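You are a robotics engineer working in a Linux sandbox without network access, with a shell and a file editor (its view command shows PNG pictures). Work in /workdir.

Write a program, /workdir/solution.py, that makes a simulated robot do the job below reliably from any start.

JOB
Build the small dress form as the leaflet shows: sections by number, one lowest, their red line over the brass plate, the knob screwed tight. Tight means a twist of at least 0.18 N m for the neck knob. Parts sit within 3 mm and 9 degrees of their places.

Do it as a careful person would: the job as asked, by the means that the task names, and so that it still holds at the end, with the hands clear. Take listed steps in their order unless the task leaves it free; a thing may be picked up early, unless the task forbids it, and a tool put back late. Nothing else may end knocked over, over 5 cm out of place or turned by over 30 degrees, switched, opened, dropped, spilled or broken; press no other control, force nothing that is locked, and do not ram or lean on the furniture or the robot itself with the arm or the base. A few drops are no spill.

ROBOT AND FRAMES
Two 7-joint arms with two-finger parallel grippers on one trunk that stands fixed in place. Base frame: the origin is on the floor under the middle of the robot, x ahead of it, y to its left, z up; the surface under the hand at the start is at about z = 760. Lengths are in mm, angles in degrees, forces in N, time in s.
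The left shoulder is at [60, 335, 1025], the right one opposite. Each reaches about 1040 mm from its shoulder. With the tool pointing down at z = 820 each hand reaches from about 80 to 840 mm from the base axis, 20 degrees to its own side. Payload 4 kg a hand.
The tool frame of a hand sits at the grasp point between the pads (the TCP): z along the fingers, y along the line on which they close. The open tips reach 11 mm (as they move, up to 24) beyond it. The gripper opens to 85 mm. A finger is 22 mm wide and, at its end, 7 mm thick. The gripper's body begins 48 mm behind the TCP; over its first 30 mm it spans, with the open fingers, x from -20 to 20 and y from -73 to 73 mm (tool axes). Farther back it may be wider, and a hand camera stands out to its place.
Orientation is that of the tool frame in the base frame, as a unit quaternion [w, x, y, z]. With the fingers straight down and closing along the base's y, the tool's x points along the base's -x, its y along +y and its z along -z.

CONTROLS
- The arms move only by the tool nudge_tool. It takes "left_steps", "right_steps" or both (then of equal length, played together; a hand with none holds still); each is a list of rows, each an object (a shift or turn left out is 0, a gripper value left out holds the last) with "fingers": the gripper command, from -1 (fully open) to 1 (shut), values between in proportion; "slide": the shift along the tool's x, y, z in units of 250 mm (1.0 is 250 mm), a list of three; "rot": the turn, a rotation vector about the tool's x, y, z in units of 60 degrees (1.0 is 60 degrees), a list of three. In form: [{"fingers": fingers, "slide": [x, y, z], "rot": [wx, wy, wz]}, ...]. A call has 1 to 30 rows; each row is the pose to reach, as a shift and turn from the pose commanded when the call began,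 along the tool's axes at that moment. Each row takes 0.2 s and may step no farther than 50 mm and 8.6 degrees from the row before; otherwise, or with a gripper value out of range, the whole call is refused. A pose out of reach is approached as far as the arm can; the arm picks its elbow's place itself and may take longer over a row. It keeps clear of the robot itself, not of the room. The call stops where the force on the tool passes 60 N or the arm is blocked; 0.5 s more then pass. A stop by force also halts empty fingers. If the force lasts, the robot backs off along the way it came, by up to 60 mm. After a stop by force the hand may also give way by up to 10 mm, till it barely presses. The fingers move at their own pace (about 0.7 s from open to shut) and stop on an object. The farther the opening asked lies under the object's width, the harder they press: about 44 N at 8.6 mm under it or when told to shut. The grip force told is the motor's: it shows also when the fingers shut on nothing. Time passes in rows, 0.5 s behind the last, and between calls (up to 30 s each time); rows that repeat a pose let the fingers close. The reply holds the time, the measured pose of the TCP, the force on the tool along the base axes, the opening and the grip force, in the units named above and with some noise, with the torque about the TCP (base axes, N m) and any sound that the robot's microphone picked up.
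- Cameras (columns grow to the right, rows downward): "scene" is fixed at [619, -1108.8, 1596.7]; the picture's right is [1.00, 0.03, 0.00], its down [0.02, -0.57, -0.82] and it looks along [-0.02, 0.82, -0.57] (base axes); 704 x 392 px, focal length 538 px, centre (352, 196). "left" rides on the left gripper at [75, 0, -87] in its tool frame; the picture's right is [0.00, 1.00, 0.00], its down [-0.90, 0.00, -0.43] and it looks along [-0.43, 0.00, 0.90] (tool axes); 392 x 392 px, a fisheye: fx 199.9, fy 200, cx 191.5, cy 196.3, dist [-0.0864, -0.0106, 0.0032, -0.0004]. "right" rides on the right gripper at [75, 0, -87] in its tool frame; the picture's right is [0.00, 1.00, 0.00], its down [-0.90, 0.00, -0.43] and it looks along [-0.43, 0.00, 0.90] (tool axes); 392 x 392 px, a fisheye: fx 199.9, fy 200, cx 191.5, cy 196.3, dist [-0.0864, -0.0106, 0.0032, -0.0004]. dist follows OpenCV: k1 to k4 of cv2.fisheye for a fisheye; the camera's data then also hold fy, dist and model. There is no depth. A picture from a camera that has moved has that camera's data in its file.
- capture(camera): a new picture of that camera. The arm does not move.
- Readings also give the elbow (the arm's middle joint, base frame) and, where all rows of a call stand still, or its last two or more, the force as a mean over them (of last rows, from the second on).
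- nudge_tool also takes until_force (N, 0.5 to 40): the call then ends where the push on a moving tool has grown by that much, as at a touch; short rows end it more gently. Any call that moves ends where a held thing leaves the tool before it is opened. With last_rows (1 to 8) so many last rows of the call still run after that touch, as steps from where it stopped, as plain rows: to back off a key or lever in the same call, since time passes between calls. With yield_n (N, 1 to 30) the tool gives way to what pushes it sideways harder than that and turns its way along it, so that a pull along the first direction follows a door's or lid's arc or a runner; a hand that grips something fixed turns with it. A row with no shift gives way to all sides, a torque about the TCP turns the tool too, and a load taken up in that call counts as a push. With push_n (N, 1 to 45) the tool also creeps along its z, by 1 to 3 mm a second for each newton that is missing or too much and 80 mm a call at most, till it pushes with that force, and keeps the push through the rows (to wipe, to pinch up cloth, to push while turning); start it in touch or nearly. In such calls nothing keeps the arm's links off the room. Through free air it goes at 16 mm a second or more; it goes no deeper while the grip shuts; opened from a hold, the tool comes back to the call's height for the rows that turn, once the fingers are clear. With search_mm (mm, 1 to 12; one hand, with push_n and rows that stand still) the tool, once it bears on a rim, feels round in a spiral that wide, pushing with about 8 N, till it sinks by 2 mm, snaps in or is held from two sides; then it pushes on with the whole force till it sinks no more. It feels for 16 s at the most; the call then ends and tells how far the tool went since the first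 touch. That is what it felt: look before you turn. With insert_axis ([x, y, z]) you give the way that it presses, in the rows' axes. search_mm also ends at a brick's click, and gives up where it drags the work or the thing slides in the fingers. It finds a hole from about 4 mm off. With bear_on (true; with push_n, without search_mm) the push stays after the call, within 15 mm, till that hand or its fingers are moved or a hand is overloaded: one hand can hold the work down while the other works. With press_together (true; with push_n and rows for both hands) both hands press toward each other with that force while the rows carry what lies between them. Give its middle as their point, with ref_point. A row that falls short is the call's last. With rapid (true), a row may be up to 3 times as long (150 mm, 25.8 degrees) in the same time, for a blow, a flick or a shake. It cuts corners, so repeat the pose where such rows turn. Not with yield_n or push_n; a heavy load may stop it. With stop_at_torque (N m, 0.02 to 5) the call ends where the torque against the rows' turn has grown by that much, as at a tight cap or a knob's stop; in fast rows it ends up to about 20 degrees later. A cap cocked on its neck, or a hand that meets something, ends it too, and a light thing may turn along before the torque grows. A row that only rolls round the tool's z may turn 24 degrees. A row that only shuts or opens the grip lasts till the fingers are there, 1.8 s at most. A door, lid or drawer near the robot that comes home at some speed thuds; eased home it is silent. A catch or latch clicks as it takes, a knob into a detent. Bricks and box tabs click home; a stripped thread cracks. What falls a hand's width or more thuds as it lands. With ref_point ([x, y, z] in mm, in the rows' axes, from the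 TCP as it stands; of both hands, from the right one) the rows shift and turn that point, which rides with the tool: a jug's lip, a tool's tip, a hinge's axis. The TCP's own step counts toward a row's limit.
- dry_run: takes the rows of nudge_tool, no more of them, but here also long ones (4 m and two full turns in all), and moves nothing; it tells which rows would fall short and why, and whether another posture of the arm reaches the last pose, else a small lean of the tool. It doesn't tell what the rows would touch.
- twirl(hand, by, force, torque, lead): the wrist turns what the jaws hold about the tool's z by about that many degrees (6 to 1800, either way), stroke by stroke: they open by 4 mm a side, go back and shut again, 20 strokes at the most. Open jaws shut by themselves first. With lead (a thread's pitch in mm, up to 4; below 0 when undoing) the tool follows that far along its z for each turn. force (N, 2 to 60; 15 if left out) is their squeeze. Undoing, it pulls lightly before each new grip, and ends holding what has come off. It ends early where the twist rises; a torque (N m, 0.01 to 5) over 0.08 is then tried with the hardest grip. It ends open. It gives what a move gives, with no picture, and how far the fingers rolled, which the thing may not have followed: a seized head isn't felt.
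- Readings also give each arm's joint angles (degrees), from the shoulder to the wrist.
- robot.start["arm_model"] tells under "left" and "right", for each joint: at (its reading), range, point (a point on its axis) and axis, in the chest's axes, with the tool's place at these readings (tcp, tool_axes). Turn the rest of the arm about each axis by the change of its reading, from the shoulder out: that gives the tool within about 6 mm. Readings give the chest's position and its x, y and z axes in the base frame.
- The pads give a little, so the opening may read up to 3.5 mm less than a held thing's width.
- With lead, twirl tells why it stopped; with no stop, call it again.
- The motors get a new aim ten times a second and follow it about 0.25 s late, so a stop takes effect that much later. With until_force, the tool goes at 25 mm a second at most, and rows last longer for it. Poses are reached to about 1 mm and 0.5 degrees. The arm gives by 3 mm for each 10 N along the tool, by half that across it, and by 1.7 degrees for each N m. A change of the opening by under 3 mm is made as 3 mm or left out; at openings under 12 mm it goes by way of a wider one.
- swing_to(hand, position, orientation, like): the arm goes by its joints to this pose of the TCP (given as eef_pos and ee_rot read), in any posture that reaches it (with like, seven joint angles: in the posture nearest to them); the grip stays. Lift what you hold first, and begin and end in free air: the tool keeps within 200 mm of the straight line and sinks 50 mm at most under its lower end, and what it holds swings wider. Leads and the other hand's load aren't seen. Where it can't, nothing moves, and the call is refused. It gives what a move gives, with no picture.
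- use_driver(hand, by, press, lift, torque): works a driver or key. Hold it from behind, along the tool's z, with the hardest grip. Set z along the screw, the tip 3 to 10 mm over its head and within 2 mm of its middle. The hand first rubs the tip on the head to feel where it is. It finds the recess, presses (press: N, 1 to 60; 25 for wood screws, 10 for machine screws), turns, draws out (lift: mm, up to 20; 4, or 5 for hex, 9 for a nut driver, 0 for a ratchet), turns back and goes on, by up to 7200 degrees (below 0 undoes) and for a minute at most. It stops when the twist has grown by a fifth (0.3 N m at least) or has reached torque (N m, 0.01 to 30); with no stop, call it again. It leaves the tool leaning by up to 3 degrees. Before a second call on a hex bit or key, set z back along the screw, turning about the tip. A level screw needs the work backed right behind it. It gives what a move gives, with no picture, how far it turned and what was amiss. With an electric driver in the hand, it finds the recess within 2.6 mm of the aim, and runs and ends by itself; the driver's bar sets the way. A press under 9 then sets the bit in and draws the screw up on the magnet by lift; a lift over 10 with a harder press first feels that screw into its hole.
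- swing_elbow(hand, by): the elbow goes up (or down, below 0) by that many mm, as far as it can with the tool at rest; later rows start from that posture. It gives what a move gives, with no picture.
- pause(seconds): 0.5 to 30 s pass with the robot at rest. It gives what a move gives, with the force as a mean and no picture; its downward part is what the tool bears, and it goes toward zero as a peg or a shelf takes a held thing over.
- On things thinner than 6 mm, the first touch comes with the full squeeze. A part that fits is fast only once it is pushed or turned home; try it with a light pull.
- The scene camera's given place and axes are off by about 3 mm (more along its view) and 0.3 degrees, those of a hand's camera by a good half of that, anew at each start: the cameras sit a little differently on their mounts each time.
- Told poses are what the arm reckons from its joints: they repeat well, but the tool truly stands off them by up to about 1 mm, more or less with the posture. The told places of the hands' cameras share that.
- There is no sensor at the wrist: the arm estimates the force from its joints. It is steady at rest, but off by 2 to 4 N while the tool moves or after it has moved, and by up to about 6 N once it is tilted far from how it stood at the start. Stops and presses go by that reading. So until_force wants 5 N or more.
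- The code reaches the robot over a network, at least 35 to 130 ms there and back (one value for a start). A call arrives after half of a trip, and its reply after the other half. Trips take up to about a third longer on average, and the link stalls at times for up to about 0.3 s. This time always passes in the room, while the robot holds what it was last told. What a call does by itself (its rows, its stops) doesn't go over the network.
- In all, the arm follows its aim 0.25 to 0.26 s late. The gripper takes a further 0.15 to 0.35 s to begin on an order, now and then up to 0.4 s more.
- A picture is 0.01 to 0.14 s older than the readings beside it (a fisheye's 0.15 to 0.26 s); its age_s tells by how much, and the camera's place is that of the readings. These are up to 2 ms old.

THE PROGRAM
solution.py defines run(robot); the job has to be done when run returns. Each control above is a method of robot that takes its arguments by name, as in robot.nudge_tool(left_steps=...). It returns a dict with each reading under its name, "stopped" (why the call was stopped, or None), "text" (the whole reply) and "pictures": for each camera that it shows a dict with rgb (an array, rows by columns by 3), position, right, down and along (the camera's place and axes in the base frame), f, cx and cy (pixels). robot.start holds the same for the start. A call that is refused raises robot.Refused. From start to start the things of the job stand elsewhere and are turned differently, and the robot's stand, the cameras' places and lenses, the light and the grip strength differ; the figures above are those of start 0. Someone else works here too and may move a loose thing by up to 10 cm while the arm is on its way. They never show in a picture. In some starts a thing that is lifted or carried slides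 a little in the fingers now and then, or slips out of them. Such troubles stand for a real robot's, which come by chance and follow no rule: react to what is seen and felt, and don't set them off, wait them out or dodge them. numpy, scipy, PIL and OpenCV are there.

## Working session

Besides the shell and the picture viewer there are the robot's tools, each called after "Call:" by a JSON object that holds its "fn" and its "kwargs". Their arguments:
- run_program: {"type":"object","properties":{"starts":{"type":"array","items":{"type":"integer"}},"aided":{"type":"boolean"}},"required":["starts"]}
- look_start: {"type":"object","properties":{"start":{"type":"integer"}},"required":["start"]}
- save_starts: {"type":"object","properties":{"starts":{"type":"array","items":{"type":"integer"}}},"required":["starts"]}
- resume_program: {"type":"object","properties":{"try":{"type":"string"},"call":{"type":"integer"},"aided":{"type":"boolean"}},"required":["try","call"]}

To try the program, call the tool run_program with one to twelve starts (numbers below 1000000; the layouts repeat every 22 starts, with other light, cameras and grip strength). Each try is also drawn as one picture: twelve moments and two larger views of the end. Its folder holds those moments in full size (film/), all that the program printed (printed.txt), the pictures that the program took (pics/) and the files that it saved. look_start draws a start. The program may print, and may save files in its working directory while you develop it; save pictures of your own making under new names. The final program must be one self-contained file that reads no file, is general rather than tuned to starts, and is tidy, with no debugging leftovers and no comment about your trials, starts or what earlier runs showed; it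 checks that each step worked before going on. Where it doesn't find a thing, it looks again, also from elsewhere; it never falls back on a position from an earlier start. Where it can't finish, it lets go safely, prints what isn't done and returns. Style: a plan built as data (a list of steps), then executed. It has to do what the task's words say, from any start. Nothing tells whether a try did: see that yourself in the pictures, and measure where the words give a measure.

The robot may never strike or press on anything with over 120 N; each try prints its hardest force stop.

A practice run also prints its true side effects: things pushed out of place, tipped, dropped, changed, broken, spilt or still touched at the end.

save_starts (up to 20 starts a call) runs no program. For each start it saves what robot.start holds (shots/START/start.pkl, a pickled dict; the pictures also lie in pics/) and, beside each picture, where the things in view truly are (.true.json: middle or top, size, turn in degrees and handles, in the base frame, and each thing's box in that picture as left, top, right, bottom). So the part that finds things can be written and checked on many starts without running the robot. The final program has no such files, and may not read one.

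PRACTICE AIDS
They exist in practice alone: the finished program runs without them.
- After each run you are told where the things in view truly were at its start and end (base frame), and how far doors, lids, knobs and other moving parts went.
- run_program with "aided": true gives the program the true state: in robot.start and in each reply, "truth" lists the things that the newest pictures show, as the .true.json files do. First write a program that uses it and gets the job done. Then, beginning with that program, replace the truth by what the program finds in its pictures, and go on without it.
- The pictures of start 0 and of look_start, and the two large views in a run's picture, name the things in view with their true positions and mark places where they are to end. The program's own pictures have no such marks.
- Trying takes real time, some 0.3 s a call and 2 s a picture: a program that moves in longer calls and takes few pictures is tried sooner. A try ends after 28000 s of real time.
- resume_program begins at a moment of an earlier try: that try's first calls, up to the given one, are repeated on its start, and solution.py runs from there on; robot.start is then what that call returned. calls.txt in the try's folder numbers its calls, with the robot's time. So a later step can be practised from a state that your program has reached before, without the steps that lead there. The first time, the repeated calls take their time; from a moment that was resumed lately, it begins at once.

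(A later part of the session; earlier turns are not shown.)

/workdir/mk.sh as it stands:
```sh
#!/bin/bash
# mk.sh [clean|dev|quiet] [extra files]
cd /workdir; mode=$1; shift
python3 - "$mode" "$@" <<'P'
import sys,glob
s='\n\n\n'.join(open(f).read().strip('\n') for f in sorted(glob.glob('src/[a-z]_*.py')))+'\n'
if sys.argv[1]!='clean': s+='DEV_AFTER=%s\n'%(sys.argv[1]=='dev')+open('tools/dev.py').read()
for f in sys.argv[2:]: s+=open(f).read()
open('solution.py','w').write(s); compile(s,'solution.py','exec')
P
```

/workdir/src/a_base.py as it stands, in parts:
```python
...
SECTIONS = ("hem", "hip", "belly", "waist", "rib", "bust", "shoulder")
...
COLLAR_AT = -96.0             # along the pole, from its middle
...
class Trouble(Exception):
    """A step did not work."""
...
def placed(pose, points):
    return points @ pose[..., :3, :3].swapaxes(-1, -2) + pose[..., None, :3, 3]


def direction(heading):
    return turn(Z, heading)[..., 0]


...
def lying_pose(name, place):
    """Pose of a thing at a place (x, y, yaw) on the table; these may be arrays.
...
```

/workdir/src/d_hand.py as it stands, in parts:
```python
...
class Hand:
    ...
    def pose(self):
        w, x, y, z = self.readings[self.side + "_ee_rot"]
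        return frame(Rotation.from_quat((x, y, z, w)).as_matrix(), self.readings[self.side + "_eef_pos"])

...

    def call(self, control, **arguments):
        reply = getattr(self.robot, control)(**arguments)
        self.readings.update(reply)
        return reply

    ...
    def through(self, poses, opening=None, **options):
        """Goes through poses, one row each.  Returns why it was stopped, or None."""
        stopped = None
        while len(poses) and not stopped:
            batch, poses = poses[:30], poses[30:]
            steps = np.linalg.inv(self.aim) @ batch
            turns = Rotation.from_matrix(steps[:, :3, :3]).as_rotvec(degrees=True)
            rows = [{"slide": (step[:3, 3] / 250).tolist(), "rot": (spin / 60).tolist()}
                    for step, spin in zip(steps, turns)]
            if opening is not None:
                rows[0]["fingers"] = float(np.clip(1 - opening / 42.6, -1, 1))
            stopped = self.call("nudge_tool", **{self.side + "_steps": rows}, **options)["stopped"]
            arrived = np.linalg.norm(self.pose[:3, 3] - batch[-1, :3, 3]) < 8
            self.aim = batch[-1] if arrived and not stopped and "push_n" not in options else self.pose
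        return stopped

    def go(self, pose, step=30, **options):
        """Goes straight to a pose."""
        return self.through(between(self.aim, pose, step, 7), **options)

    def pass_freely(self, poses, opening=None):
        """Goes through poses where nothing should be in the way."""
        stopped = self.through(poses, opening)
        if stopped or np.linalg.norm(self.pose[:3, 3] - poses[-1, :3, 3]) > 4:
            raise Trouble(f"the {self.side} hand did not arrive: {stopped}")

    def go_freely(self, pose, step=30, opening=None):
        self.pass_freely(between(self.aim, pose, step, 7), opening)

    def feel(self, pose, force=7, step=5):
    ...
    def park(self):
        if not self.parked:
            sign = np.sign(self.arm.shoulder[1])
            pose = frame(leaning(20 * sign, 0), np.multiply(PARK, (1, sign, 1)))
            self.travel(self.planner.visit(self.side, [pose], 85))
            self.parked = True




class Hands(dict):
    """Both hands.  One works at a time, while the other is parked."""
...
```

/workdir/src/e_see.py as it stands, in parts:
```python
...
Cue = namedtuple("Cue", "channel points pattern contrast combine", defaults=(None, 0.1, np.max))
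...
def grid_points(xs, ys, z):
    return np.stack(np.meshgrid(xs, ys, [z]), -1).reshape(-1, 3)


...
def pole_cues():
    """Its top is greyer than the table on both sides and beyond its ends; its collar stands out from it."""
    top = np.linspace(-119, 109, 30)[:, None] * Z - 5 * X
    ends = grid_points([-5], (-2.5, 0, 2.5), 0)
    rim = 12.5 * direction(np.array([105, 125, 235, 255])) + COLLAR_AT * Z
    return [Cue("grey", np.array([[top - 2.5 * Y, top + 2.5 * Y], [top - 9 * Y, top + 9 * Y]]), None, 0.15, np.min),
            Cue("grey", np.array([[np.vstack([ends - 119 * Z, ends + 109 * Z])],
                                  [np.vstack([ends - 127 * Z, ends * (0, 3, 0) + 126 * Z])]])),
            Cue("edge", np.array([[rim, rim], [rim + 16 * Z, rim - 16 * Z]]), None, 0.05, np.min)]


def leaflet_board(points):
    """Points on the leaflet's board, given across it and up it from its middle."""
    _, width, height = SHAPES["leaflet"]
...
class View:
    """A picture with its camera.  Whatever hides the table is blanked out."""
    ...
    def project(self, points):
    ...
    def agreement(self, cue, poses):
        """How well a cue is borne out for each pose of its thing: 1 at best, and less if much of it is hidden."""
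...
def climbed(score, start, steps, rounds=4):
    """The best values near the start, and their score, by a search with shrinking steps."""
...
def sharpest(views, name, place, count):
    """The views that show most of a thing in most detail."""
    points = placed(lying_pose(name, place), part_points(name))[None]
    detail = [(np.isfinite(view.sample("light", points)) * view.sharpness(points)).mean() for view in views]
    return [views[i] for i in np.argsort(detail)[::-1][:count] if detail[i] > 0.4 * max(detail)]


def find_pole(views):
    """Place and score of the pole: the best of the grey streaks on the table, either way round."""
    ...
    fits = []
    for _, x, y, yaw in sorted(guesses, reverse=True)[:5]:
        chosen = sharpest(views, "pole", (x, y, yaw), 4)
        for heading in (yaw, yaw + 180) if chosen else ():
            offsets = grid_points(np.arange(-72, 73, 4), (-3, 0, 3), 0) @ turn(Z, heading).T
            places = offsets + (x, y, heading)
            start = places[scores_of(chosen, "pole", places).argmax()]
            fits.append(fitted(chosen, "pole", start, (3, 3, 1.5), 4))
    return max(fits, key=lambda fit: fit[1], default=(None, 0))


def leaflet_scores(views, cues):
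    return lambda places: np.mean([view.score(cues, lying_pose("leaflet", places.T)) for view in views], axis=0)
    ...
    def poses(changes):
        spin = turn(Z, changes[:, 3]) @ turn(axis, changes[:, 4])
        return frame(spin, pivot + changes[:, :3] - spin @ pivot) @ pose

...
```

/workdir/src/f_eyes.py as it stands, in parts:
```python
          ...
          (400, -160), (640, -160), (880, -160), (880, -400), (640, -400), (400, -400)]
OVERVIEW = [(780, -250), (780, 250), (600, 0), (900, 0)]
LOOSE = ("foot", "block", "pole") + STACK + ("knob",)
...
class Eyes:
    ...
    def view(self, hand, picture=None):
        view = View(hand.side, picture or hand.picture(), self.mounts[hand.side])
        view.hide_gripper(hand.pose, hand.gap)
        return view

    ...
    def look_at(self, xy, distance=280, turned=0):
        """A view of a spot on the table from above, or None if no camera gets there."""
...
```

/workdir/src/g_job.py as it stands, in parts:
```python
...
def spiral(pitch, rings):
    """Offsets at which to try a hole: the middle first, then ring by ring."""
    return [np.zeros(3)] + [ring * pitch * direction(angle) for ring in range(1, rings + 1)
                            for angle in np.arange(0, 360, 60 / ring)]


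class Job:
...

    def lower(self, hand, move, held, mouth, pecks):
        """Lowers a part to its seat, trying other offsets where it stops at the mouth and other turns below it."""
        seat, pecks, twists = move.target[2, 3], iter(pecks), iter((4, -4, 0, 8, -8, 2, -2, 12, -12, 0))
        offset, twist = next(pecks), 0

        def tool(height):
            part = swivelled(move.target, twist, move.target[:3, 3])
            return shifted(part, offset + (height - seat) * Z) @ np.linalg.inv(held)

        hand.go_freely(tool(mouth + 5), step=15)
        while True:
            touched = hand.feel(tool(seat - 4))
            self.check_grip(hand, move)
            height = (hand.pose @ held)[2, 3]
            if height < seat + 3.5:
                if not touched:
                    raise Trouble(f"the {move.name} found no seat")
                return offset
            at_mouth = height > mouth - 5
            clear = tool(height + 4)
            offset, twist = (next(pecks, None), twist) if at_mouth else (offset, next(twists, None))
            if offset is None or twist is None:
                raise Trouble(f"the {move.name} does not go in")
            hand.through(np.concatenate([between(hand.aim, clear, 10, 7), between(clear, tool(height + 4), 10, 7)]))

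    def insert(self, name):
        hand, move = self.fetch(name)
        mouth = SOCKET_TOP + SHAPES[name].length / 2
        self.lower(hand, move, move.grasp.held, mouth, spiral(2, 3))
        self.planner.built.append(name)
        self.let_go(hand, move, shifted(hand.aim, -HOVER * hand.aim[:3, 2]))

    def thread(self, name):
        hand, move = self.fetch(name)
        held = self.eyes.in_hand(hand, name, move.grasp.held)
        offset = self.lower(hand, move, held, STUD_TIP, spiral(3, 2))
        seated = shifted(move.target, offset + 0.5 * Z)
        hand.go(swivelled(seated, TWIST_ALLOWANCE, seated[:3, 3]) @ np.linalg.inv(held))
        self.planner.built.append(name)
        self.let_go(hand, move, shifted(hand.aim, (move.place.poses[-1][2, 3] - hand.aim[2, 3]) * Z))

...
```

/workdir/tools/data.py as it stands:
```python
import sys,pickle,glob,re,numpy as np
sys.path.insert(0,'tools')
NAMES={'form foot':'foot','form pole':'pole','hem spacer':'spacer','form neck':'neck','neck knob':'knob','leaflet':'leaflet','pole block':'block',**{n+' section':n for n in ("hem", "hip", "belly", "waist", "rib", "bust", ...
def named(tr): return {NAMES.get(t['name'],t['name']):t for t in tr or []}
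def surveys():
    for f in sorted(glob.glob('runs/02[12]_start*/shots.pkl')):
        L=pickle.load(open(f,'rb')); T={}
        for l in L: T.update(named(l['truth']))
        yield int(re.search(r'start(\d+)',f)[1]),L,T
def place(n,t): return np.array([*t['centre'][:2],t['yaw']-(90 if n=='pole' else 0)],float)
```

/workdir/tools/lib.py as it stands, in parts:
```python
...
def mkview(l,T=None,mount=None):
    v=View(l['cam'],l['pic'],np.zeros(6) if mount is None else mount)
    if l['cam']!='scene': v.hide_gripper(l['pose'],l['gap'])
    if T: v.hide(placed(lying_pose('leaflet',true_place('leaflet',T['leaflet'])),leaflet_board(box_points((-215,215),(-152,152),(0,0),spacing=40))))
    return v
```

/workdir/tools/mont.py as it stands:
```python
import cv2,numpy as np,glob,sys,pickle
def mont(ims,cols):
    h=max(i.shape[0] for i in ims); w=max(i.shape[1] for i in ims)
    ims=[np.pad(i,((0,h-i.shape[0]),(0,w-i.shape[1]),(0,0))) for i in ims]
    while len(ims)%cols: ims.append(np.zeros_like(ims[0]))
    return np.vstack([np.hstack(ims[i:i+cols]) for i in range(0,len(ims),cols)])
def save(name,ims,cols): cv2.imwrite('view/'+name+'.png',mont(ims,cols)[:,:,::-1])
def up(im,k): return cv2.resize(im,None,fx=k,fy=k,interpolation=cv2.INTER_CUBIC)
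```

View /workdir/runs/024_start2/film.png

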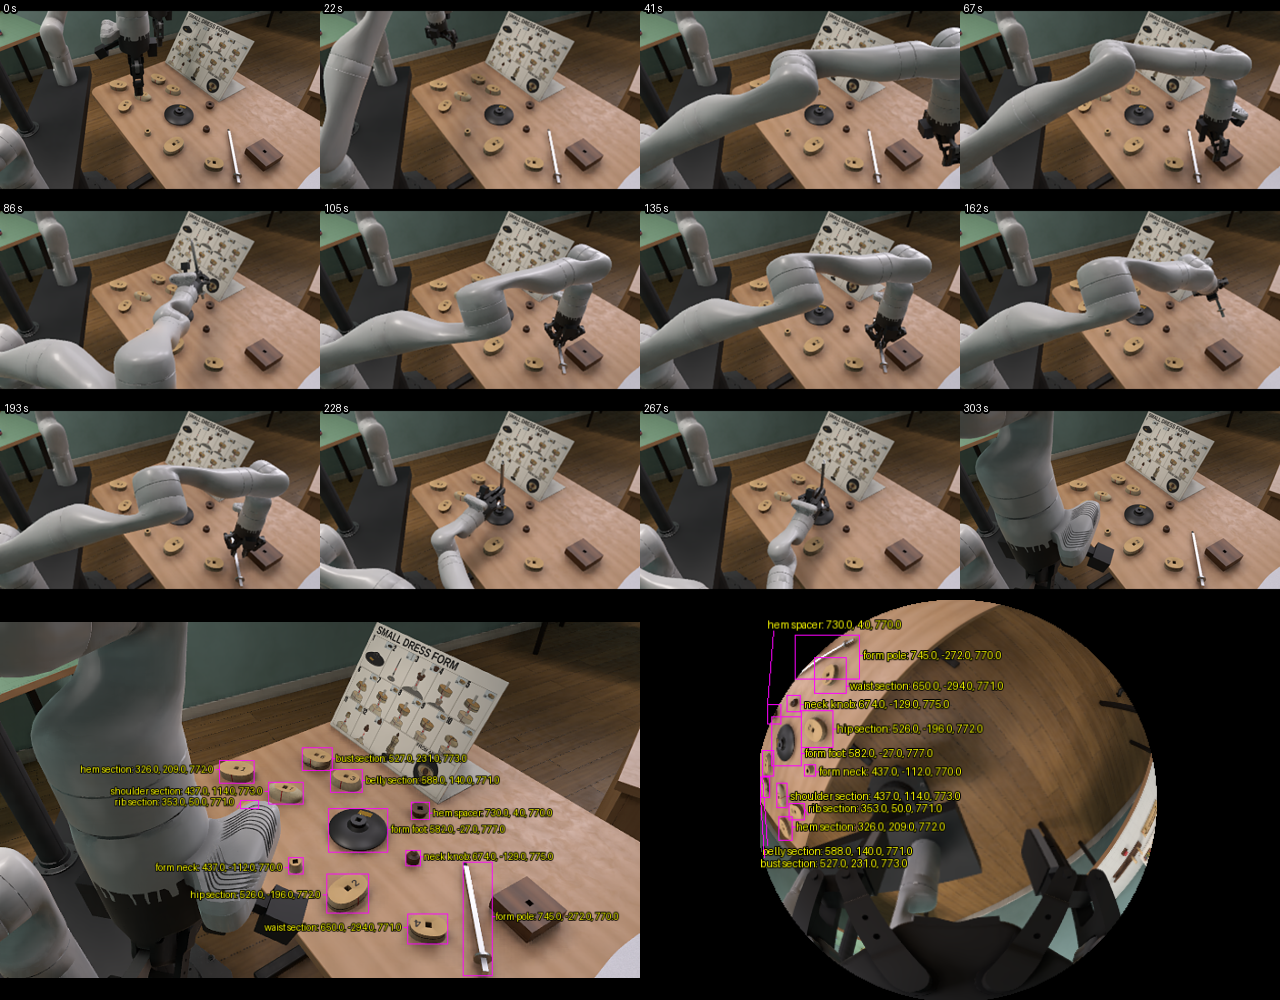

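```bash
cd /workdir; cat tools/lib.py; cat > tools/v7.py <<'E'
exec(open('/workdir/tools/lib.py').read())
L=pickle.load(open('runs/024_start2/shots.pkl','rb'))
ims=[]
for i in (13,14,15,17):
    s=L[i]; v=View(s['cam'],s['pic'],s['mounts'][s['cam']])
    t=[t for t in s['truth'] if t['name']=='form pole'][0]
    pl=np.array([*t['centre'][:2],t['yaw']-90.]); P=lying_pose('pole',pl)
    im=cv2.resize(s['pic']['rgb'],None,fx=3,fy=3,interpolation=cv2.INTER_CUBIC)
    for z in (-123,-96,0,109,115,123):
        c,r=v.project(placed(P,np.array([[-5,-9,z],[-5,9,z.__float__()]])))
        for a,b in zip(c,r): cv2.circle(im,(int(a*3+1),int(b*3+1)),2,(255,0,0),-1)
    ims.append(im[:,430:750])
    print(i,t['centre'],t['yaw'],s['pose'][:3,3])
cv2.imwrite('view/a.png',np.hstack(ims)[...,::-1])
E
python3 tools/v7.py
```

```text
import sys,glob,time; sys.path.insert(0,'tools')
for f in sorted(glob.glob('src/[a-z]_*.py')): exec(compile(open(f).read(),f,'exec'))
from data import surveys,named,pickle,place as true_place
from mont import save,up
np.set_printoptions(precision=1,suppress=True,linewidth=200)
def mkview(l,T=None,mount=None):
    v=View(l['cam'],l['pic'],np.zeros(6) if mount is None else mount)
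    if l['cam']!='scene': v.hide_gripper(l['pose'],l['gap'])
    if T: v.hide(placed(lying_pose('leaflet',true_place('leaflet',T['leaflet'])),leaflet_board(box_points((-215,215),(-152,152),(0,0),spacing=40))))
    return v
13 [734.0, -259.0, 770.0] 166.0 [ 732.9 -267.2  859.1]
14 [734.0, -259.0, 770.0] 166.0 [ 731.3 -269.1  856.1]
15 [736.0, -265.0, 770.0] 166.0 [ 733.7 -271.   856.3]
17 [739.0, -267.0, 770.0] 165.0 [ 736.4 -277.9  856. ]
```

View /workdir/view/a.png

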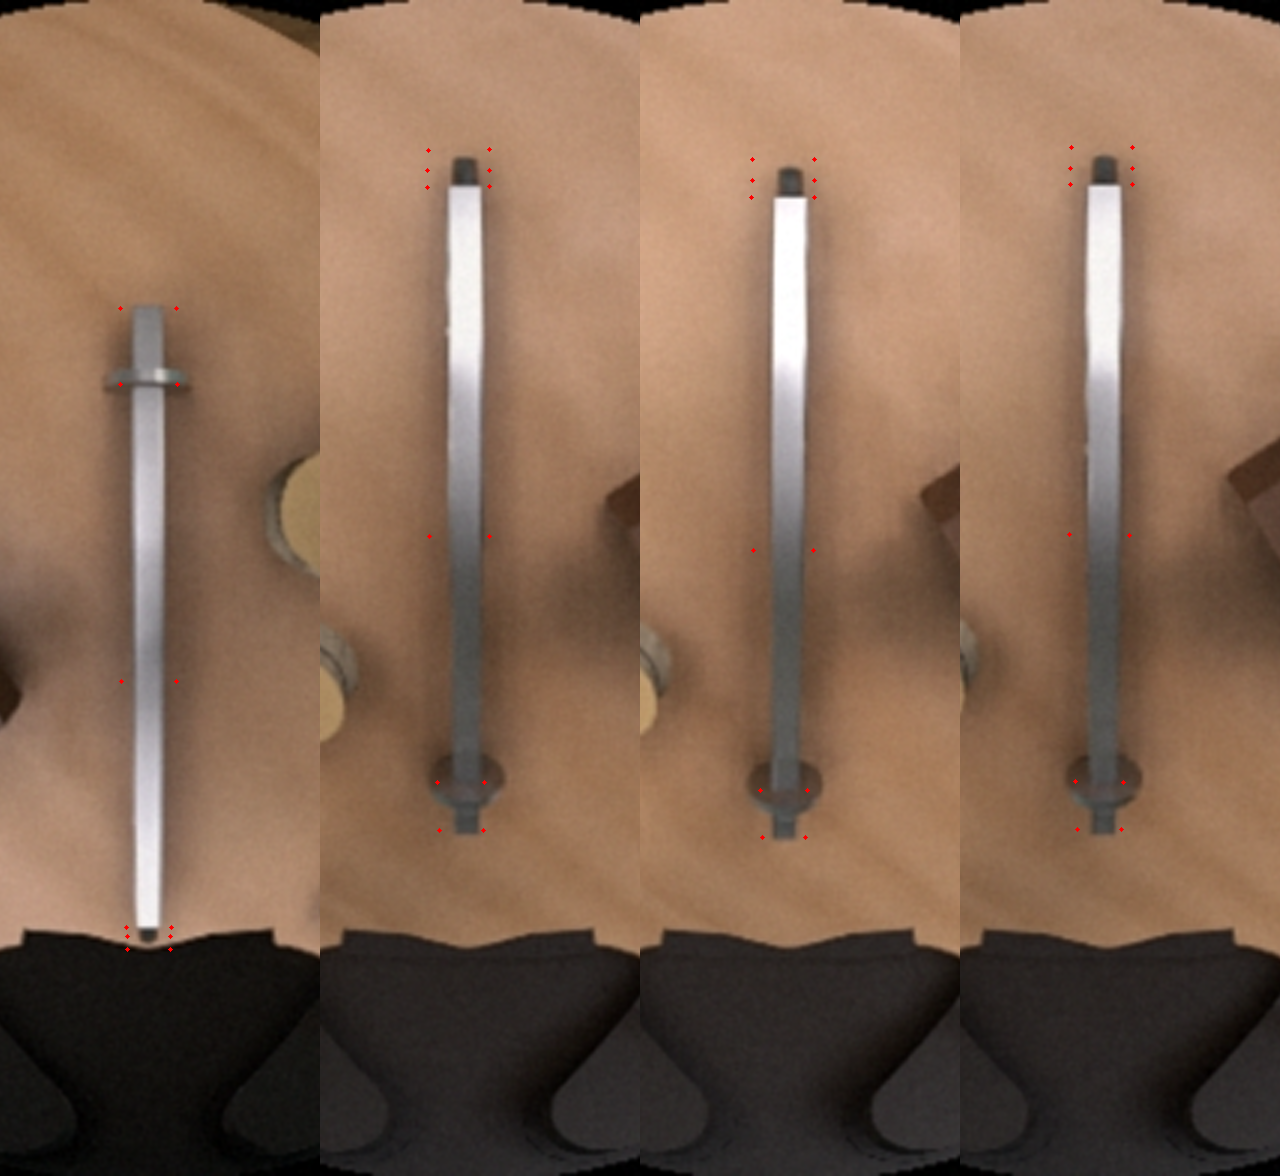

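```bash
cd /workdir; python3 - <<'E'
import re
def sub(f,a,b):
    s=open(f).read(); assert a in s,(f,a); open(f,'w').write(s.replace(a,b,1))
sub('src/e_see.py','''    ends = grid_points([-5], (-2.5, 0, 2.5), 0)
    rim = 12.5 * direction(np.array([105, 125, 235, 255])) + COLLAR_AT * Z
    return [Cue("grey", np.array([[top - 2.5 * Y, top + 2.5 * Y], [top - 9 * Y, top + 9 * Y]]), None, 0.15, np.min),
            Cue("grey", np.array([[np.vstack([ends - 119 * Z, ends + 109 * Z])],
                                  [np.vstack([ends - 127 * Z, ends * (0, 3, 0) + 126 * Z])]])),
            Cue("edge", np.array([[rim, rim], [rim + 16 * Z, rim - 16 * Z]]), None, 0.05, np.min)]
''','''    ends = grid_points([-5], (-2.5, 0, 2.5), 0)
    rim = 12.5 * direction(np.array([105, 125, 235, 255])) + COLLAR_AT * Z
    tips = np.vstack([ends - 123 * Z, ends / 2 + 122.5 * Z])
    beyond = 1.8 * np.sign(tips) * Z
    return [Cue("grey", np.array([[top - 2.5 * Y, top + 2.5 * Y], [top - 9 * Y, top + 9 * Y]]), None, 0.15, np.min),
            Cue("grey", np.array([[np.vstack([ends - 119 * Z, ends + 109 * Z])],
                                  [np.vstack([ends - 127 * Z, ends * (0, 3, 0) + 126 * Z])]])),
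            Cue("edge", np.array([[rim, rim], [rim + 16 * Z, rim - 16 * Z]]), None, 0.05, np.min),
            Cue("grey", np.array([[tips - beyond], [tips + beyond]]), None, 0.4)]
''')
E
grep -n 'cues_of' src/*.py
```

```text
src/e_see.py:82:def cues_of(name):
src/e_see.py:208:    return np.average([view.score(cues_of(name), poses) for view in views], axis=0,
src/e_see.py:345:    cues = cues_of("leaflet")
src/f_eyes.py:63:        self.places["leaflet"], _ = climbed(leaflet_scores(views, cues_of("leaflet")[1:2]), place, (3, 3, 1))
src/f_eyes.py:120:        pose, score = refitted_pose(view, cues_of(name), pose, top, hand.pose[:3, 1], (1.5, 1.5, 0, 2, 0))
```

```bash
cd /workdir; cat > tools/ed.py <<'E'
def sub(f,a,b):
    f='/workdir/src/'+f if '/' not in f else f
    s=open(f).read(); assert s.count(a)==1,(f,s.count(a),a); open(f,'w').write(s.replace(a,b))
E
python3 - <<'E'
import sys; sys.path.insert(0,'tools')
from ed import sub
sub('e_see.py','''    tips = np.vstack([ends - 123 * Z, ends / 2 + 122.5 * Z])
    beyond = 1.8 * np.sign(tips) * Z
''','')
sub('e_see.py','''None, 0.05, np.min),
            Cue("grey", np.array([[tips - beyond], [tips + beyond]]), None, 0.4)]
''','''None, 0.05, np.min)]


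def pole_tips_cue():
    tips = np.vstack([grid_points([-5], (-2.5, 0, 2.5), -123), grid_points([-2], (-1.2, 0, 1.2), 122.5)])
    beyond = 2 * np.sign(tips) * Z
    return Cue("grey", np.array([[tips - beyond], [tips + beyond]]), None, 0.4)
''')
sub('e_see.py','''    return max(fits, key=lambda fit: fit[1], default=(None, 0))


def leaflet_scores''','''    if not fits:
        return None, 0
    place, score = max(fits, key=lambda fit: fit[1])
    places = place + np.arange(-8, 8.1, 0.5)[:, None] * direction(place[2])
    tips = sum(view.agreement(pole_tips_cue(), lying_pose("pole", places.T)) for view in sharpest(views, "pole", place, 2))
    return places[np.argmax(tips - 0.005 * np.linalg.norm(places - place, axis=1))], score


def leaflet_scores''')
sub('f_eyes.py','''        self.places["leaflet"], _ = climbed(''','''        views += filter(None, [self.look_at(xy, turned=turned) for xy, turned in CROSSWISE])
        self.places["leaflet"], _ = climbed(''')
sub('f_eyes.py','''OVERVIEW = ''','''CROSSWISE = [((520, -120), -110), ((520, -120), 110), ((520, 120), -110), ((520, 120), 110)]   # bring out a camera's error
OVERVIEW = ''')
sub('d_hand.py','''        stopped = self.through(poses, opening)
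        if stopped or np.linalg.norm(self.pose[:3, 3] - poses[-1, :3, 3]) > 4:
            raise Trouble(f"the {self.side} hand did not arrive: {stopped}")
''','''        stopped = self.through(poses, opening)
        if not stopped and 2 < self.miss(poses[-1]) < 20:
            self.aim = self.pose
            stopped = self.go(poses[-1])
        if stopped or self.miss(poses[-1]) > 4:
            raise Trouble(f"the {self.side} hand did not arrive: {stopped}")
''')
sub('d_hand.py','''            arrived = np.linalg.norm(self.pose[:3, 3] - batch[-1, :3, 3]) < 8
''','''            arrived = self.miss(batch[-1]) < 8
''')
sub('d_hand.py','''    def call(self, control''','''    def miss(self, pose):
        return np.linalg.norm(self.pose[:3, 3] - pose[:3, 3])

    def call(self, control''')
sub('d_hand.py','''            self.parked = True




''','''            self.parked = True


''')
sub('g_job.py','''    def lower(self, hand, move, held, mouth, pecks):
        """Lowers a part to its seat, trying other offsets where it stops at the mouth and other turns below it."""
''','''    def lower(self, hand, move, held, mouth, slack, pecks):
        """Lowers a part to its seat, trying other offsets where it stops at the mouth and other turns below it.

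        The slack is how far the part's height in the hand may be off.
        """
''')
sub('g_job.py','tool(mouth + 5), step=15','tool(mouth + slack + 2), step=15')
sub('g_job.py','tool(seat - 4))','tool(seat - slack - 3))')
sub('g_job.py','height < seat + 3.5','height < seat + slack')
sub('g_job.py','height > mouth - 5','height > mouth - slack - 2')
sub('g_job.py','mouth, spiral(2, 3))','mouth, 11, spiral(1.8, 4))')
sub('g_job.py','STUD_TIP, spiral(3, 2))','STUD_TIP, 3.5, spiral(3, 2))')
E
cat > tools/v7.py <<'E'
exec(open('/workdir/tools/lib.py').read())
L=pickle.load(open('runs/024_start2/shots.pkl','rb'))
for i in range(13,len(L)):
    s=L[i]; v=mkview(s,None,s['mounts'][s['cam']])
    t=[t for t in s['truth'] if t['name']=='form pole'][0]
    pl=np.array([*t['centre'][:2],t['yaw']-90.])
    p,sc=find_pole([v]); print(i,p-pl,round(sc,2))
E
python3 tools/v7.py; ./mk.sh dev
```

```text
13 [-0.  -0.8 -0.1] 0.8
14 [ 1.8 -3.  -0.1] 0.84
15 [ 0.2 -2.7 -0.2] 0.89
16 [-0.5 -3.7  0.4] 0.93
17 [-0.  -2.8  0.9] 0.85
18 [ 0.4 -2.1 -0.4] 0.84
19 [ 1.8 -2.6 -0.8] 0.86
```

Call:
{"fn": "run_program", "kwargs": {"starts": [2], "aided": true}}

```text
start 2: the program ran to its end; ended at 766 s after 408 calls; force stops 0; side effects: none; picture: runs/025_start2/film.png
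truly, at the start (base frame, mm): form foot middle [582.0, -27.0, 777.0], turned 146.0 degrees; form pole middle [734.0, -259.0, 770.0], turned 166.0 degrees; hem spacer middle [730.0, 4.0, 770.0], turned -13.0 degrees; hem section middle [326.0, 209.0, 772.0], turned -26.0 degrees; hip section middle [526.0, -196.0, 772.0], turned 32.0 degrees; belly section middle [588.0, 140.0, 771.0], turned -41.0 degrees; waist section middle [650.0, -294.0, 771.0], turned 163.0 degrees; rib section middle [353.0, 50.0, 771.0], turned 59.0 degrees; bust section middle [527.0, 231.0, 773.0], turned -45.0 degrees; shoulder section middle [437.0, 114.0, 773.0], turned -33.0 degrees; form neck middle [437.0, -112.0, 770.0], turned -91.0 degrees; neck knob middle [674.0, -129.0, 775.0], turned 27.0 degrees; leaflet middle [773.0, 260.0, 893.0], turned -63.0 degrees
truly, at the end (base frame, mm): form foot middle [582.0, -27.0, 777.0], turned 146.0 degrees; form pole middle [582.0, -27.0, 892.0], turned 146.0 degrees; hem spacer middle [582.0, -27.0, 808.0], turned -30.0 degrees; hem section middle [544.0, -201.0, 772.0], turned 121.0 degrees; hip section middle [544.0, -201.0, 796.0], turned 120.0 degrees; belly section middle [588.0, 140.0, 771.0], turned -41.0 degrees; waist section middle [650.0, -294.0, 771.0], turned 163.0 degrees; rib section middle [353.0, 50.0, 771.0], turned 59.0 degrees; bust section middle [527.0, 231.0, 773.0], turned -45.0 degrees; shoulder section middle [437.0, 114.0, 773.0], turned -33.0 degrees; form neck middle [437.0, -112.0, 770.0], turned -91.0 degrees; neck knob middle [674.0, -129.0, 775.0], turned 27.0 degrees
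Trouble at 'thread spacer': the right hand did not arrive: stopped in row 5 (right hand): the held thing left the tool; the commanded pose is now the measured one.
Trouble at 'thread hip': the hip found no seat.
Trouble at 'thread hip': the right hand did not arrive: None.
Trouble at 'thread hip': the hip could not be brought to the foot.
Trouble at 'thread hip': the hip could not be brought to the foot.
Trouble at 'thread hip': the hip could not be brought to the foot.
Trouble at 'thread hip': the hip could not be brought to the foot.
Not done: thread hip, thread belly, thread waist, thread rib, thread bust, thread shoulder, thread neck, screw knob
```

```bash
cd /workdir; grep -v '^   #' runs/025_start2/log.txt | cut -c1-260 | head -42
```

```text
SURVEY leaf[-0.9 -1.6 -0.4] foot[ 0.3 -1.2 -0.4] knob[-0.1 -1.8 -0. ] spac[ 0.3 -1.9 -1.1] bust[3.  1.  0.8] bell[ 0.6 -1.9 -0.1] hip[ 0.  -0.6 -2.1] shou[ 1.3 -0.  -0.6] bloc[ 1.  -1.1  0.5] rib[ 0.5 -1.1  0.9] wais[ 0.6 -0.5  1.8] neck[-0.  -1.6  2.5] hem[ 0
MOVE pole mount right [76.  0.]
NOTICE pole True [-0.3 -1.8  0.3] wrong: []
SEATED pole offset [0. 0.] height 0.4
AFTER pole [('pole', [582.0, -27.0, 892.0], 146.0, 0), ('pole', [582.0, -27.0, 892.0], 146.0, 0), ('foot', [582.0, -27.0, 777.0], 146.0, 0)]
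MOVE spacer mount right [76. 55.]
NOTICE spacer True [ 1.6 -0.3  9.2] wrong: [('spacer', array([ 1.6, -0.3,  9.2]))]
MOVE spacer mount right [86. 55.]
NOTICE spacer True [ 1.7 -1.6 -1.6] wrong: []
MOVE spacer mount right [75. 55.]
NOTICE spacer True [ 1.8  0.1 40. ] wrong: [('spacer', array([ 1.8,  0.1, 40. ]))]
MOVE spacer mount right [77. 55.]
NOTICE spacer True [ 1.4  0.3 44.5] wrong: [('spacer', array([ 1.4,  0.3, 44.5]))]
TROUBLE the right hand did not arrive: stopped in row 5 (right hand): the held thing left the tool; the commanded pose is now the measured one
NOTICE spacer True [ 2.1 -0.3  3.2] wrong: []
MOVE spacer mount right [74. 55.]
NOTICE spacer True [  1.2  -1.  -22.2] wrong: [('spacer', array([  1.2,  -1. , -22.2]))]
MOVE spacer mount right [69. 55.]
NOTICE spacer True [ 1.  -2.   3.2] wrong: []
MOVE spacer mount right [74. 55.]
NOTICE spacer True [ 1.4 -1.5 -3.1] wrong: []
REFIT score 0.67
INHAND spacer change [-0.9 -1.1  0. ] -4.2 err [ 0.8 -2.9 -7.7] (np.float64(-0.2), 0)
SEATED spacer offset [0. 0.] height -0.1
AFTER spacer [('spacer', [582.0, -27.0, 808.0], -25.0, 0), ('pole', [582.0, -27.0, 892.0], 151.0, 0), ('foot', [582.0, -27.0, 777.0], 146.0, 0)]
MOVE hem stage right [-25.   0.]
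NOTICE hem True [ 1.3 -1.6 -0.2] wrong: []
MOVE hem mount left [210.  55.]
NOTICE hem True [-0.3  0.   0. ] wrong: []
REFIT score 0.57
INHAND hem change [-0.1  1.1  0. ] 0.8 err [0.1 1.3 1.5] (np.float64(-0.1), 0)
SEATED hem offset [0. 0.] height -0.2
AFTER hem [('hem', [582.0, -28.0, 830.0], 148.0, 0), ('pole', [582.0, -27.0, 892.0], 147.0, 0), ('foot', [582.0, -27.0, 777.0], 146.0, 0)]
MOVE hip stage right [30.  0.]
NOTICE hip True [ 0.5 -1.8 -0.9] wrong: []
MOVE hip mount right [-60.  55.]
NOTICE hip True [ 0.5 -0.9  0.4] wrong: []
REFIT score 0.65
INHAND hip change [-1.4 -0.  -0. ] 0.0 err [ 2.2 -1.5 -0.5] (np.float64(-5.7), 1)
TROUBLE the hip found no seat
TROUBLE the right hand did not arrive: None
MOVE hip mount right [-60.  55.]
```

```bash
cd /workdir; n=$(grep -n 'MOVE hip mount' runs/025_start2/log.txt | head -1 | cut -d: -f1); sed -n "$((n-14)),$((n+34))p" runs/025_start2/log.txt | cut -c1-210; grep -n -B8 -A3 'held thing' runs/025_start2/log.txt | cut -c1-170 | head -14
```

```text
   #130 264 l swing travel<park [ 320.1  519.5 1120.2] F [ 0.1  1.  -0.3] gap 85.2 0.0 J [-42   1  -6  92   0  87  16] 
   #131 267 r swing travel<thread [ 526.2 -196.3  851.6] F [-1.3 -2.2  0.1] gap 85.2 0.0 J [15 36 -1 95  1 49 14] 
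   #132 pic 33 corrected<thread
NOTICE hip True [ 0.5 -1.8 -0.9] wrong: []
   #133 269 r nudge take<thread [ 525.7 -198.   813.3] F [-2.5 -2.2  0.5] gap 76.0 0.1 J [15 40 -1 97  1 44 15] 
   #134 271 r nudge take<thread [ 526.5 -197.7  781.4] F [-0.3 -1.3  0.7] gap 76.0 0.1 J [15 43 -1 98  1 39 14] 
   #135 273 r nudge take<thread [ 526.4 -197.6  781.9] F [-0.3 -1.5  0.5] gap 57.6 23.0 J [15 43 -1 98  1 40 14] 
   #136 274 r nudge thread [ 526.6 -197.8  852.5] F [ 0.2 -1.8 -0.5] gap 57.6 22.4 J [15 36 -2 95  1 50 15] 
   #137 278 r nudge travel<thread [ 545.4 -205.3  851.5] F [-1.2 -0.5 -0.2] gap 57.6 22.9 J [ -1  40 -26  91  21  53  89] 
   #138 279 r nudge set_down<thread [ 545.3 -204.6  797. ] F [-0.5 -1.1  0.1] gap 57.6 22.7 J [  0  45 -23  94  23  46  86] 
   #139 281 r nudge set_down<thread [ 545.  -204.5  781.9] F [-1.2 -2.4  3.4] gap 57.6 23.0 J [  0  47 -23  94  24  44  86] 
   #140 283 r nudge let_go<set_down [ 545.  -204.5  781.9] F [-0.8 -2.7 -0.9] gap 76.3 0.1 J [  0  47 -23  94  24  44  86] 
   #141 284 r nudge let_go<set_down [ 544.9 -204.9  852.2] F [-1.6 -2.1 -0.3] gap 76.3 0.0 J [ -2  40 -26  91  21  53  88] 
   #142 285 r nudge let_go<set_down [ 544.9 -204.9  852. ] F [-1.5 -2.  -0.1] gap 85.2 0.0 J [ -2  40 -26  91  21  53  88] 
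MOVE hip mount right [-60.  55.]
   #143 288 r swing travel<thread [ 705.6 -145.6  880.3] F [-0.2 -1.8 -1.6] gap 85.2 0.1 J [  1  41 -15  91 -10  16  76] 
   #144 291 r swing travel<thread [ 801.5 -354.3  910.7] F [-0.9 -1.4 -0.2] gap 85.2 0.1 J [  8  46   1  96 -55 -27  62] 
   #145 295 r swing travel<thread [ 540.3 -196.4  852.2] F [ 0.8 -2.2 -0.3] gap 85.2 0.1 J [  36   52  -14   96 -114  -77   30] 
   #146 pic 34 corrected<thread
NOTICE hip True [ 0.5 -0.9  0.4] wrong: []
   #147 296 r nudge take<thread [ 541.7 -195.9  814.3] F [-1.1 -2.1  0.2] gap 76.3 0.1 J [  37   56  -13   95 -113  -75   26] 
   #148 298 r nudge take<thread [ 541.9 -196.   782.8] F [-1.2 -2.4  0.5] gap 76.3 0.1 J [  37   60  -12   94 -111  -73   24] 
   #149 301 r nudge take<thread [ 541.7 -196.1  782.7] F [-1.1 -2.2  0.1] gap 57.6 23.0 J [  37   60  -12   94 -111  -73   24] 
   #150 302 r nudge thread [ 541.3 -196.2  852.8] F [-1.8 -1.9 -1.1] gap 57.6 23.1 J [  36   52  -14   95 -114  -77   30] 
   #151 306 r nudge travel<thread [ 574.1  -22.6 1072.8] F [-0.9 -2.3 -0.1] gap 57.6 22.5 J [  44   39  -21   74 -112  -87   68] 
   #152 pic 35 in_hand<thread
REFIT score 0.65
INHAND hip change [-1.4 -0.  -0. ] 0.0 err [ 2.2 -1.5 -0.5] (np.float64(-5.7), 1)
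   #153 307 r nudge lower<thread [ 575.6  -23.4 1042.5] F [-0.3 -1.2 -0.1] gap 57.6 21.9 J [  44   40  -21   77 -111  -85   64] 
   #154 314 r nudge lower<thread [575.8 -23.6 896.9] F [ 0.2 -2.6 -1.1] gap 57.6 22.1 J [  46   52  -18   85 -106  -76   46] 
   #155 316 r nudge lower<thread [576.  -23.7 861.4] F [-0.3 -3.7  3.9] gap 57.6 22.1 J [  46   55  -17   85 -104  -75   43] 
TROUBLE the hip found no seat
   #156 321 r nudge recover [ 576.   -24.5 1069.3] F [-1.  -3.3 -1.6] gap 57.1 22.2 J [  44   39  -21   74 -112  -86   68] 
   #157 322 r nudge recover [ 576.1  -23.3 1072.7] F [-0.4 -3.5 -1.8] gap 57.1 21.6 J [  44   39  -21   74 -112  -87   68] 
   #158 324 r swing travel<recover [ 542.1 -195.6 1092.3] F [-0.2 -1.4 -0.2] gap 57.1 21.9 J [  35   31  -17   82 -121  -94   59] 
   #159 327 r swing travel<recover [ 541.3 -196.4  853.1] F [-0.7 -3.3 -0.9] gap 57.1 22.3 J [  36   52  -14   96 -114  -76   31] 
   #160 328 r nudge set_down<recover [ 542.7 -197.1  803.2] F [-0.9 -2.9  8.6] gap 57.1 22.6 J [  37   58  -12   95 -112  -74   26] 
   #161 329 r nudge set_down<recover [ 542.8 -197.   802.6] F [-0.3 -3.9 18.5] gap 57.1 22.1 J [  37   58  -12   95 -112  -74   26] 
TROUBLE the right hand did not arrive: None
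   #162 331 r nudge recover [ 540.9 -196.5  842.3] F [-0.4 -2.2 -0.1] gap 57.1 22.0 J [  36   53  -13   96 -114  -76   30] 
   #163 331 r nudge recover [ 542.6 -197.   853.1] F [-0.3 -2.9 -1.8] gap 57.1 22.1 J [  37   52  -13   96 -114  -76   30] 
   #164 332 r nudge travel<recover [ 542.  -195.9  852.5] F [-0.2 -3.1 -1.1] gap 57.1 22.4 J [  36   52  -13   96 -114  -76   31] 
   #165 333 r nudge set_down<recover [ 542.2 -196.3  801.4] F [-1.2 -4.2  9.2] gap 57.1 22.5 J [  38   58  -12   95 -112  -74   26] 
   #166 334 r nudge set_down<recover [ 542.1 -196.3  801.1] F [-2.3 -3.9 16.2] gap 57.1 22.4 J [  38   58  -12   95 -112  -73   25] 
   #167 335 r nudge set_down<recover [ 542.3 -196.2  799.6] F [-0.6 -2.9 -1. ] gap 57.1 21.9 J [  37   58  -12   95 -112  -73   26] stopped in row 3 (right hand): the force on the tool changed by as muc
   #168 337 r nudge let_go<set_down [ 541.3 -196.4  799.9] F [ 0.  -2.9 -0.5] gap 76.3 0.0 J [  37   58  -12   95 -112  -73   26] 
   #169 338 r nudge let_go<set_down [ 540.7 -196.6  853. ] F [-1.8 -1.5 -1. ] gap 76.3 0.0 J [  36   51  -13   96 -115  -76   31] 
   #170 339 r nudge let_go<set_down [ 540.5 -196.5  853.4] F [-1.8 -1.1 -0.5] gap 85.2 0.1 J [  36   51  -13   96 -115  -76   31] 
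MOVE hip mount right [-60.  55.]
72-NOTICE spacer True [ 1.8  0.1 40. ] wrong: [('spacer', array([ 1.8,  0.1, 40. ]))]
73-MOVE spacer mount right [77. 55.]
74-   #62 126 r swing travel<thread [729.5  -5.9 854.7] F [-0.9 -1.  -0.1] gap 85.2 0.0 J [ 13  62  13  67 100 -62 -63] 
75-   #63 pic 22 corrected<thread
76-NOTICE spacer True [ 1.4  0.3 44.5] wrong: [('spacer', array([ 1.4,  0.3, 44.5]))]
77-   #64 128 r nudge take<thread [730.3  -5.4 817. ] F [-0.9 -2.4 -0.8] gap 58.3 0.0 J [ 12  68  13  60 102 -66 -61] 
78-   #65 130 r nudge take<thread [730.1  -5.4 784.3] F [-0.5 -2.3  0.1] gap 58.3 0.0 J [ 12  71  12  60 100 -64 -59] 
79-   #66 132 r nudge take<thread [730.1  -5.5 784.3] F [-0.3 -2.4  0.1] gap 39.6 22.6 J [ 12  71  12  60 100 -64 -59] 
80:   #67 133 r nudge thread [729.6  -5.1 854.2] F [ 0.3 -1.  -1.1] gap 1.9 1.7 J [ 13  64  14  61 103 -67 -65] stopped in row 5 (right hand): the held thing left the too
81:TROUBLE the right hand did not arrive: stopped in row 5 (right hand): the held thing left the tool; the commanded pose is now the measured one
82-   #68 135 r nudge let_go<recover [729.8  -5.2 854.4] F [ 0.3 -1.4 -1.2] gap 58.0 0.0 J [ 13  64  14  61 103 -67 -65] 
83-   #69 136 r nudge let_go<recover [729.8  -5.1 854.4] F [ 0.3 -1.4 -1.2] gap 58.0 0.1 J [ 13  64  14  61 103 -67 -65] 
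84-   #70 137 r nudge let_go<recover [729.8  -5.2 854.4] F [ 0.3 -1.3 -1.4] gap 85.2 0.1 J [ 13  64  14  61 103 -67 -65] 
```

```bash
cd /workdir; cat > tools/v8.py <<'E'
exec(open('/workdir/tools/lib.py').read())
NAMES={'form foot':'foot','form pole':'pole','hem spacer':'spacer','form neck':'neck','neck knob':'knob','leaflet':'leaflet','pole block':'block',**{n+' section':n for n in SECTIONS}}
def crop(s,pt,r=40,k=4,gain=1):
    v=View(s['cam'],s['pic'],s['mounts'][s['cam']]); c,w=v.project(np.array([pt],float)); c,w=int(c[0]),int(w[0])
    im=np.pad(s['pic']['rgb'],((r,r),(r,r),(0,0)))[w:w+2*r,c:c+2*r]
    return cv2.resize(np.clip(im*float(gain),0,255).astype(np.uint8),None,fx=k,fy=k,interpolation=cv2.INTER_CUBIC)
if __name__=='__main__':
  L=pickle.load(open('runs/025_start2/shots.pkl','rb'))
  ims=[]
  for i in range(19,28):
    s=L[i]; t=[t for t in s['truth'] if t['name']=='hem spacer']
    if t: ims.append(crop(s,np.array(t[0]['centre'])+10*Z,gain=2.2)); print(i,s['tag'],t[0]['yaw'])
  ims=(ims+[ims[0]*0]*8)[:8]
  cv2.imwrite('view/a.png',np.vstack([np.hstack(ims[:4]),np.hstack(ims[4:])])[...,::-1])
E
python3 tools/v8.py
```

```text
19 corrected<thread -13.0
20 corrected<thread -13.0
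21 corrected<thread -13.0
22 corrected<thread -13.0
23 search<thread -19.0
24 corrected<thread -19.0
25 corrected<thread -19.0
26 corrected<thread -19.0
27 in_hand<thread -31.0
```

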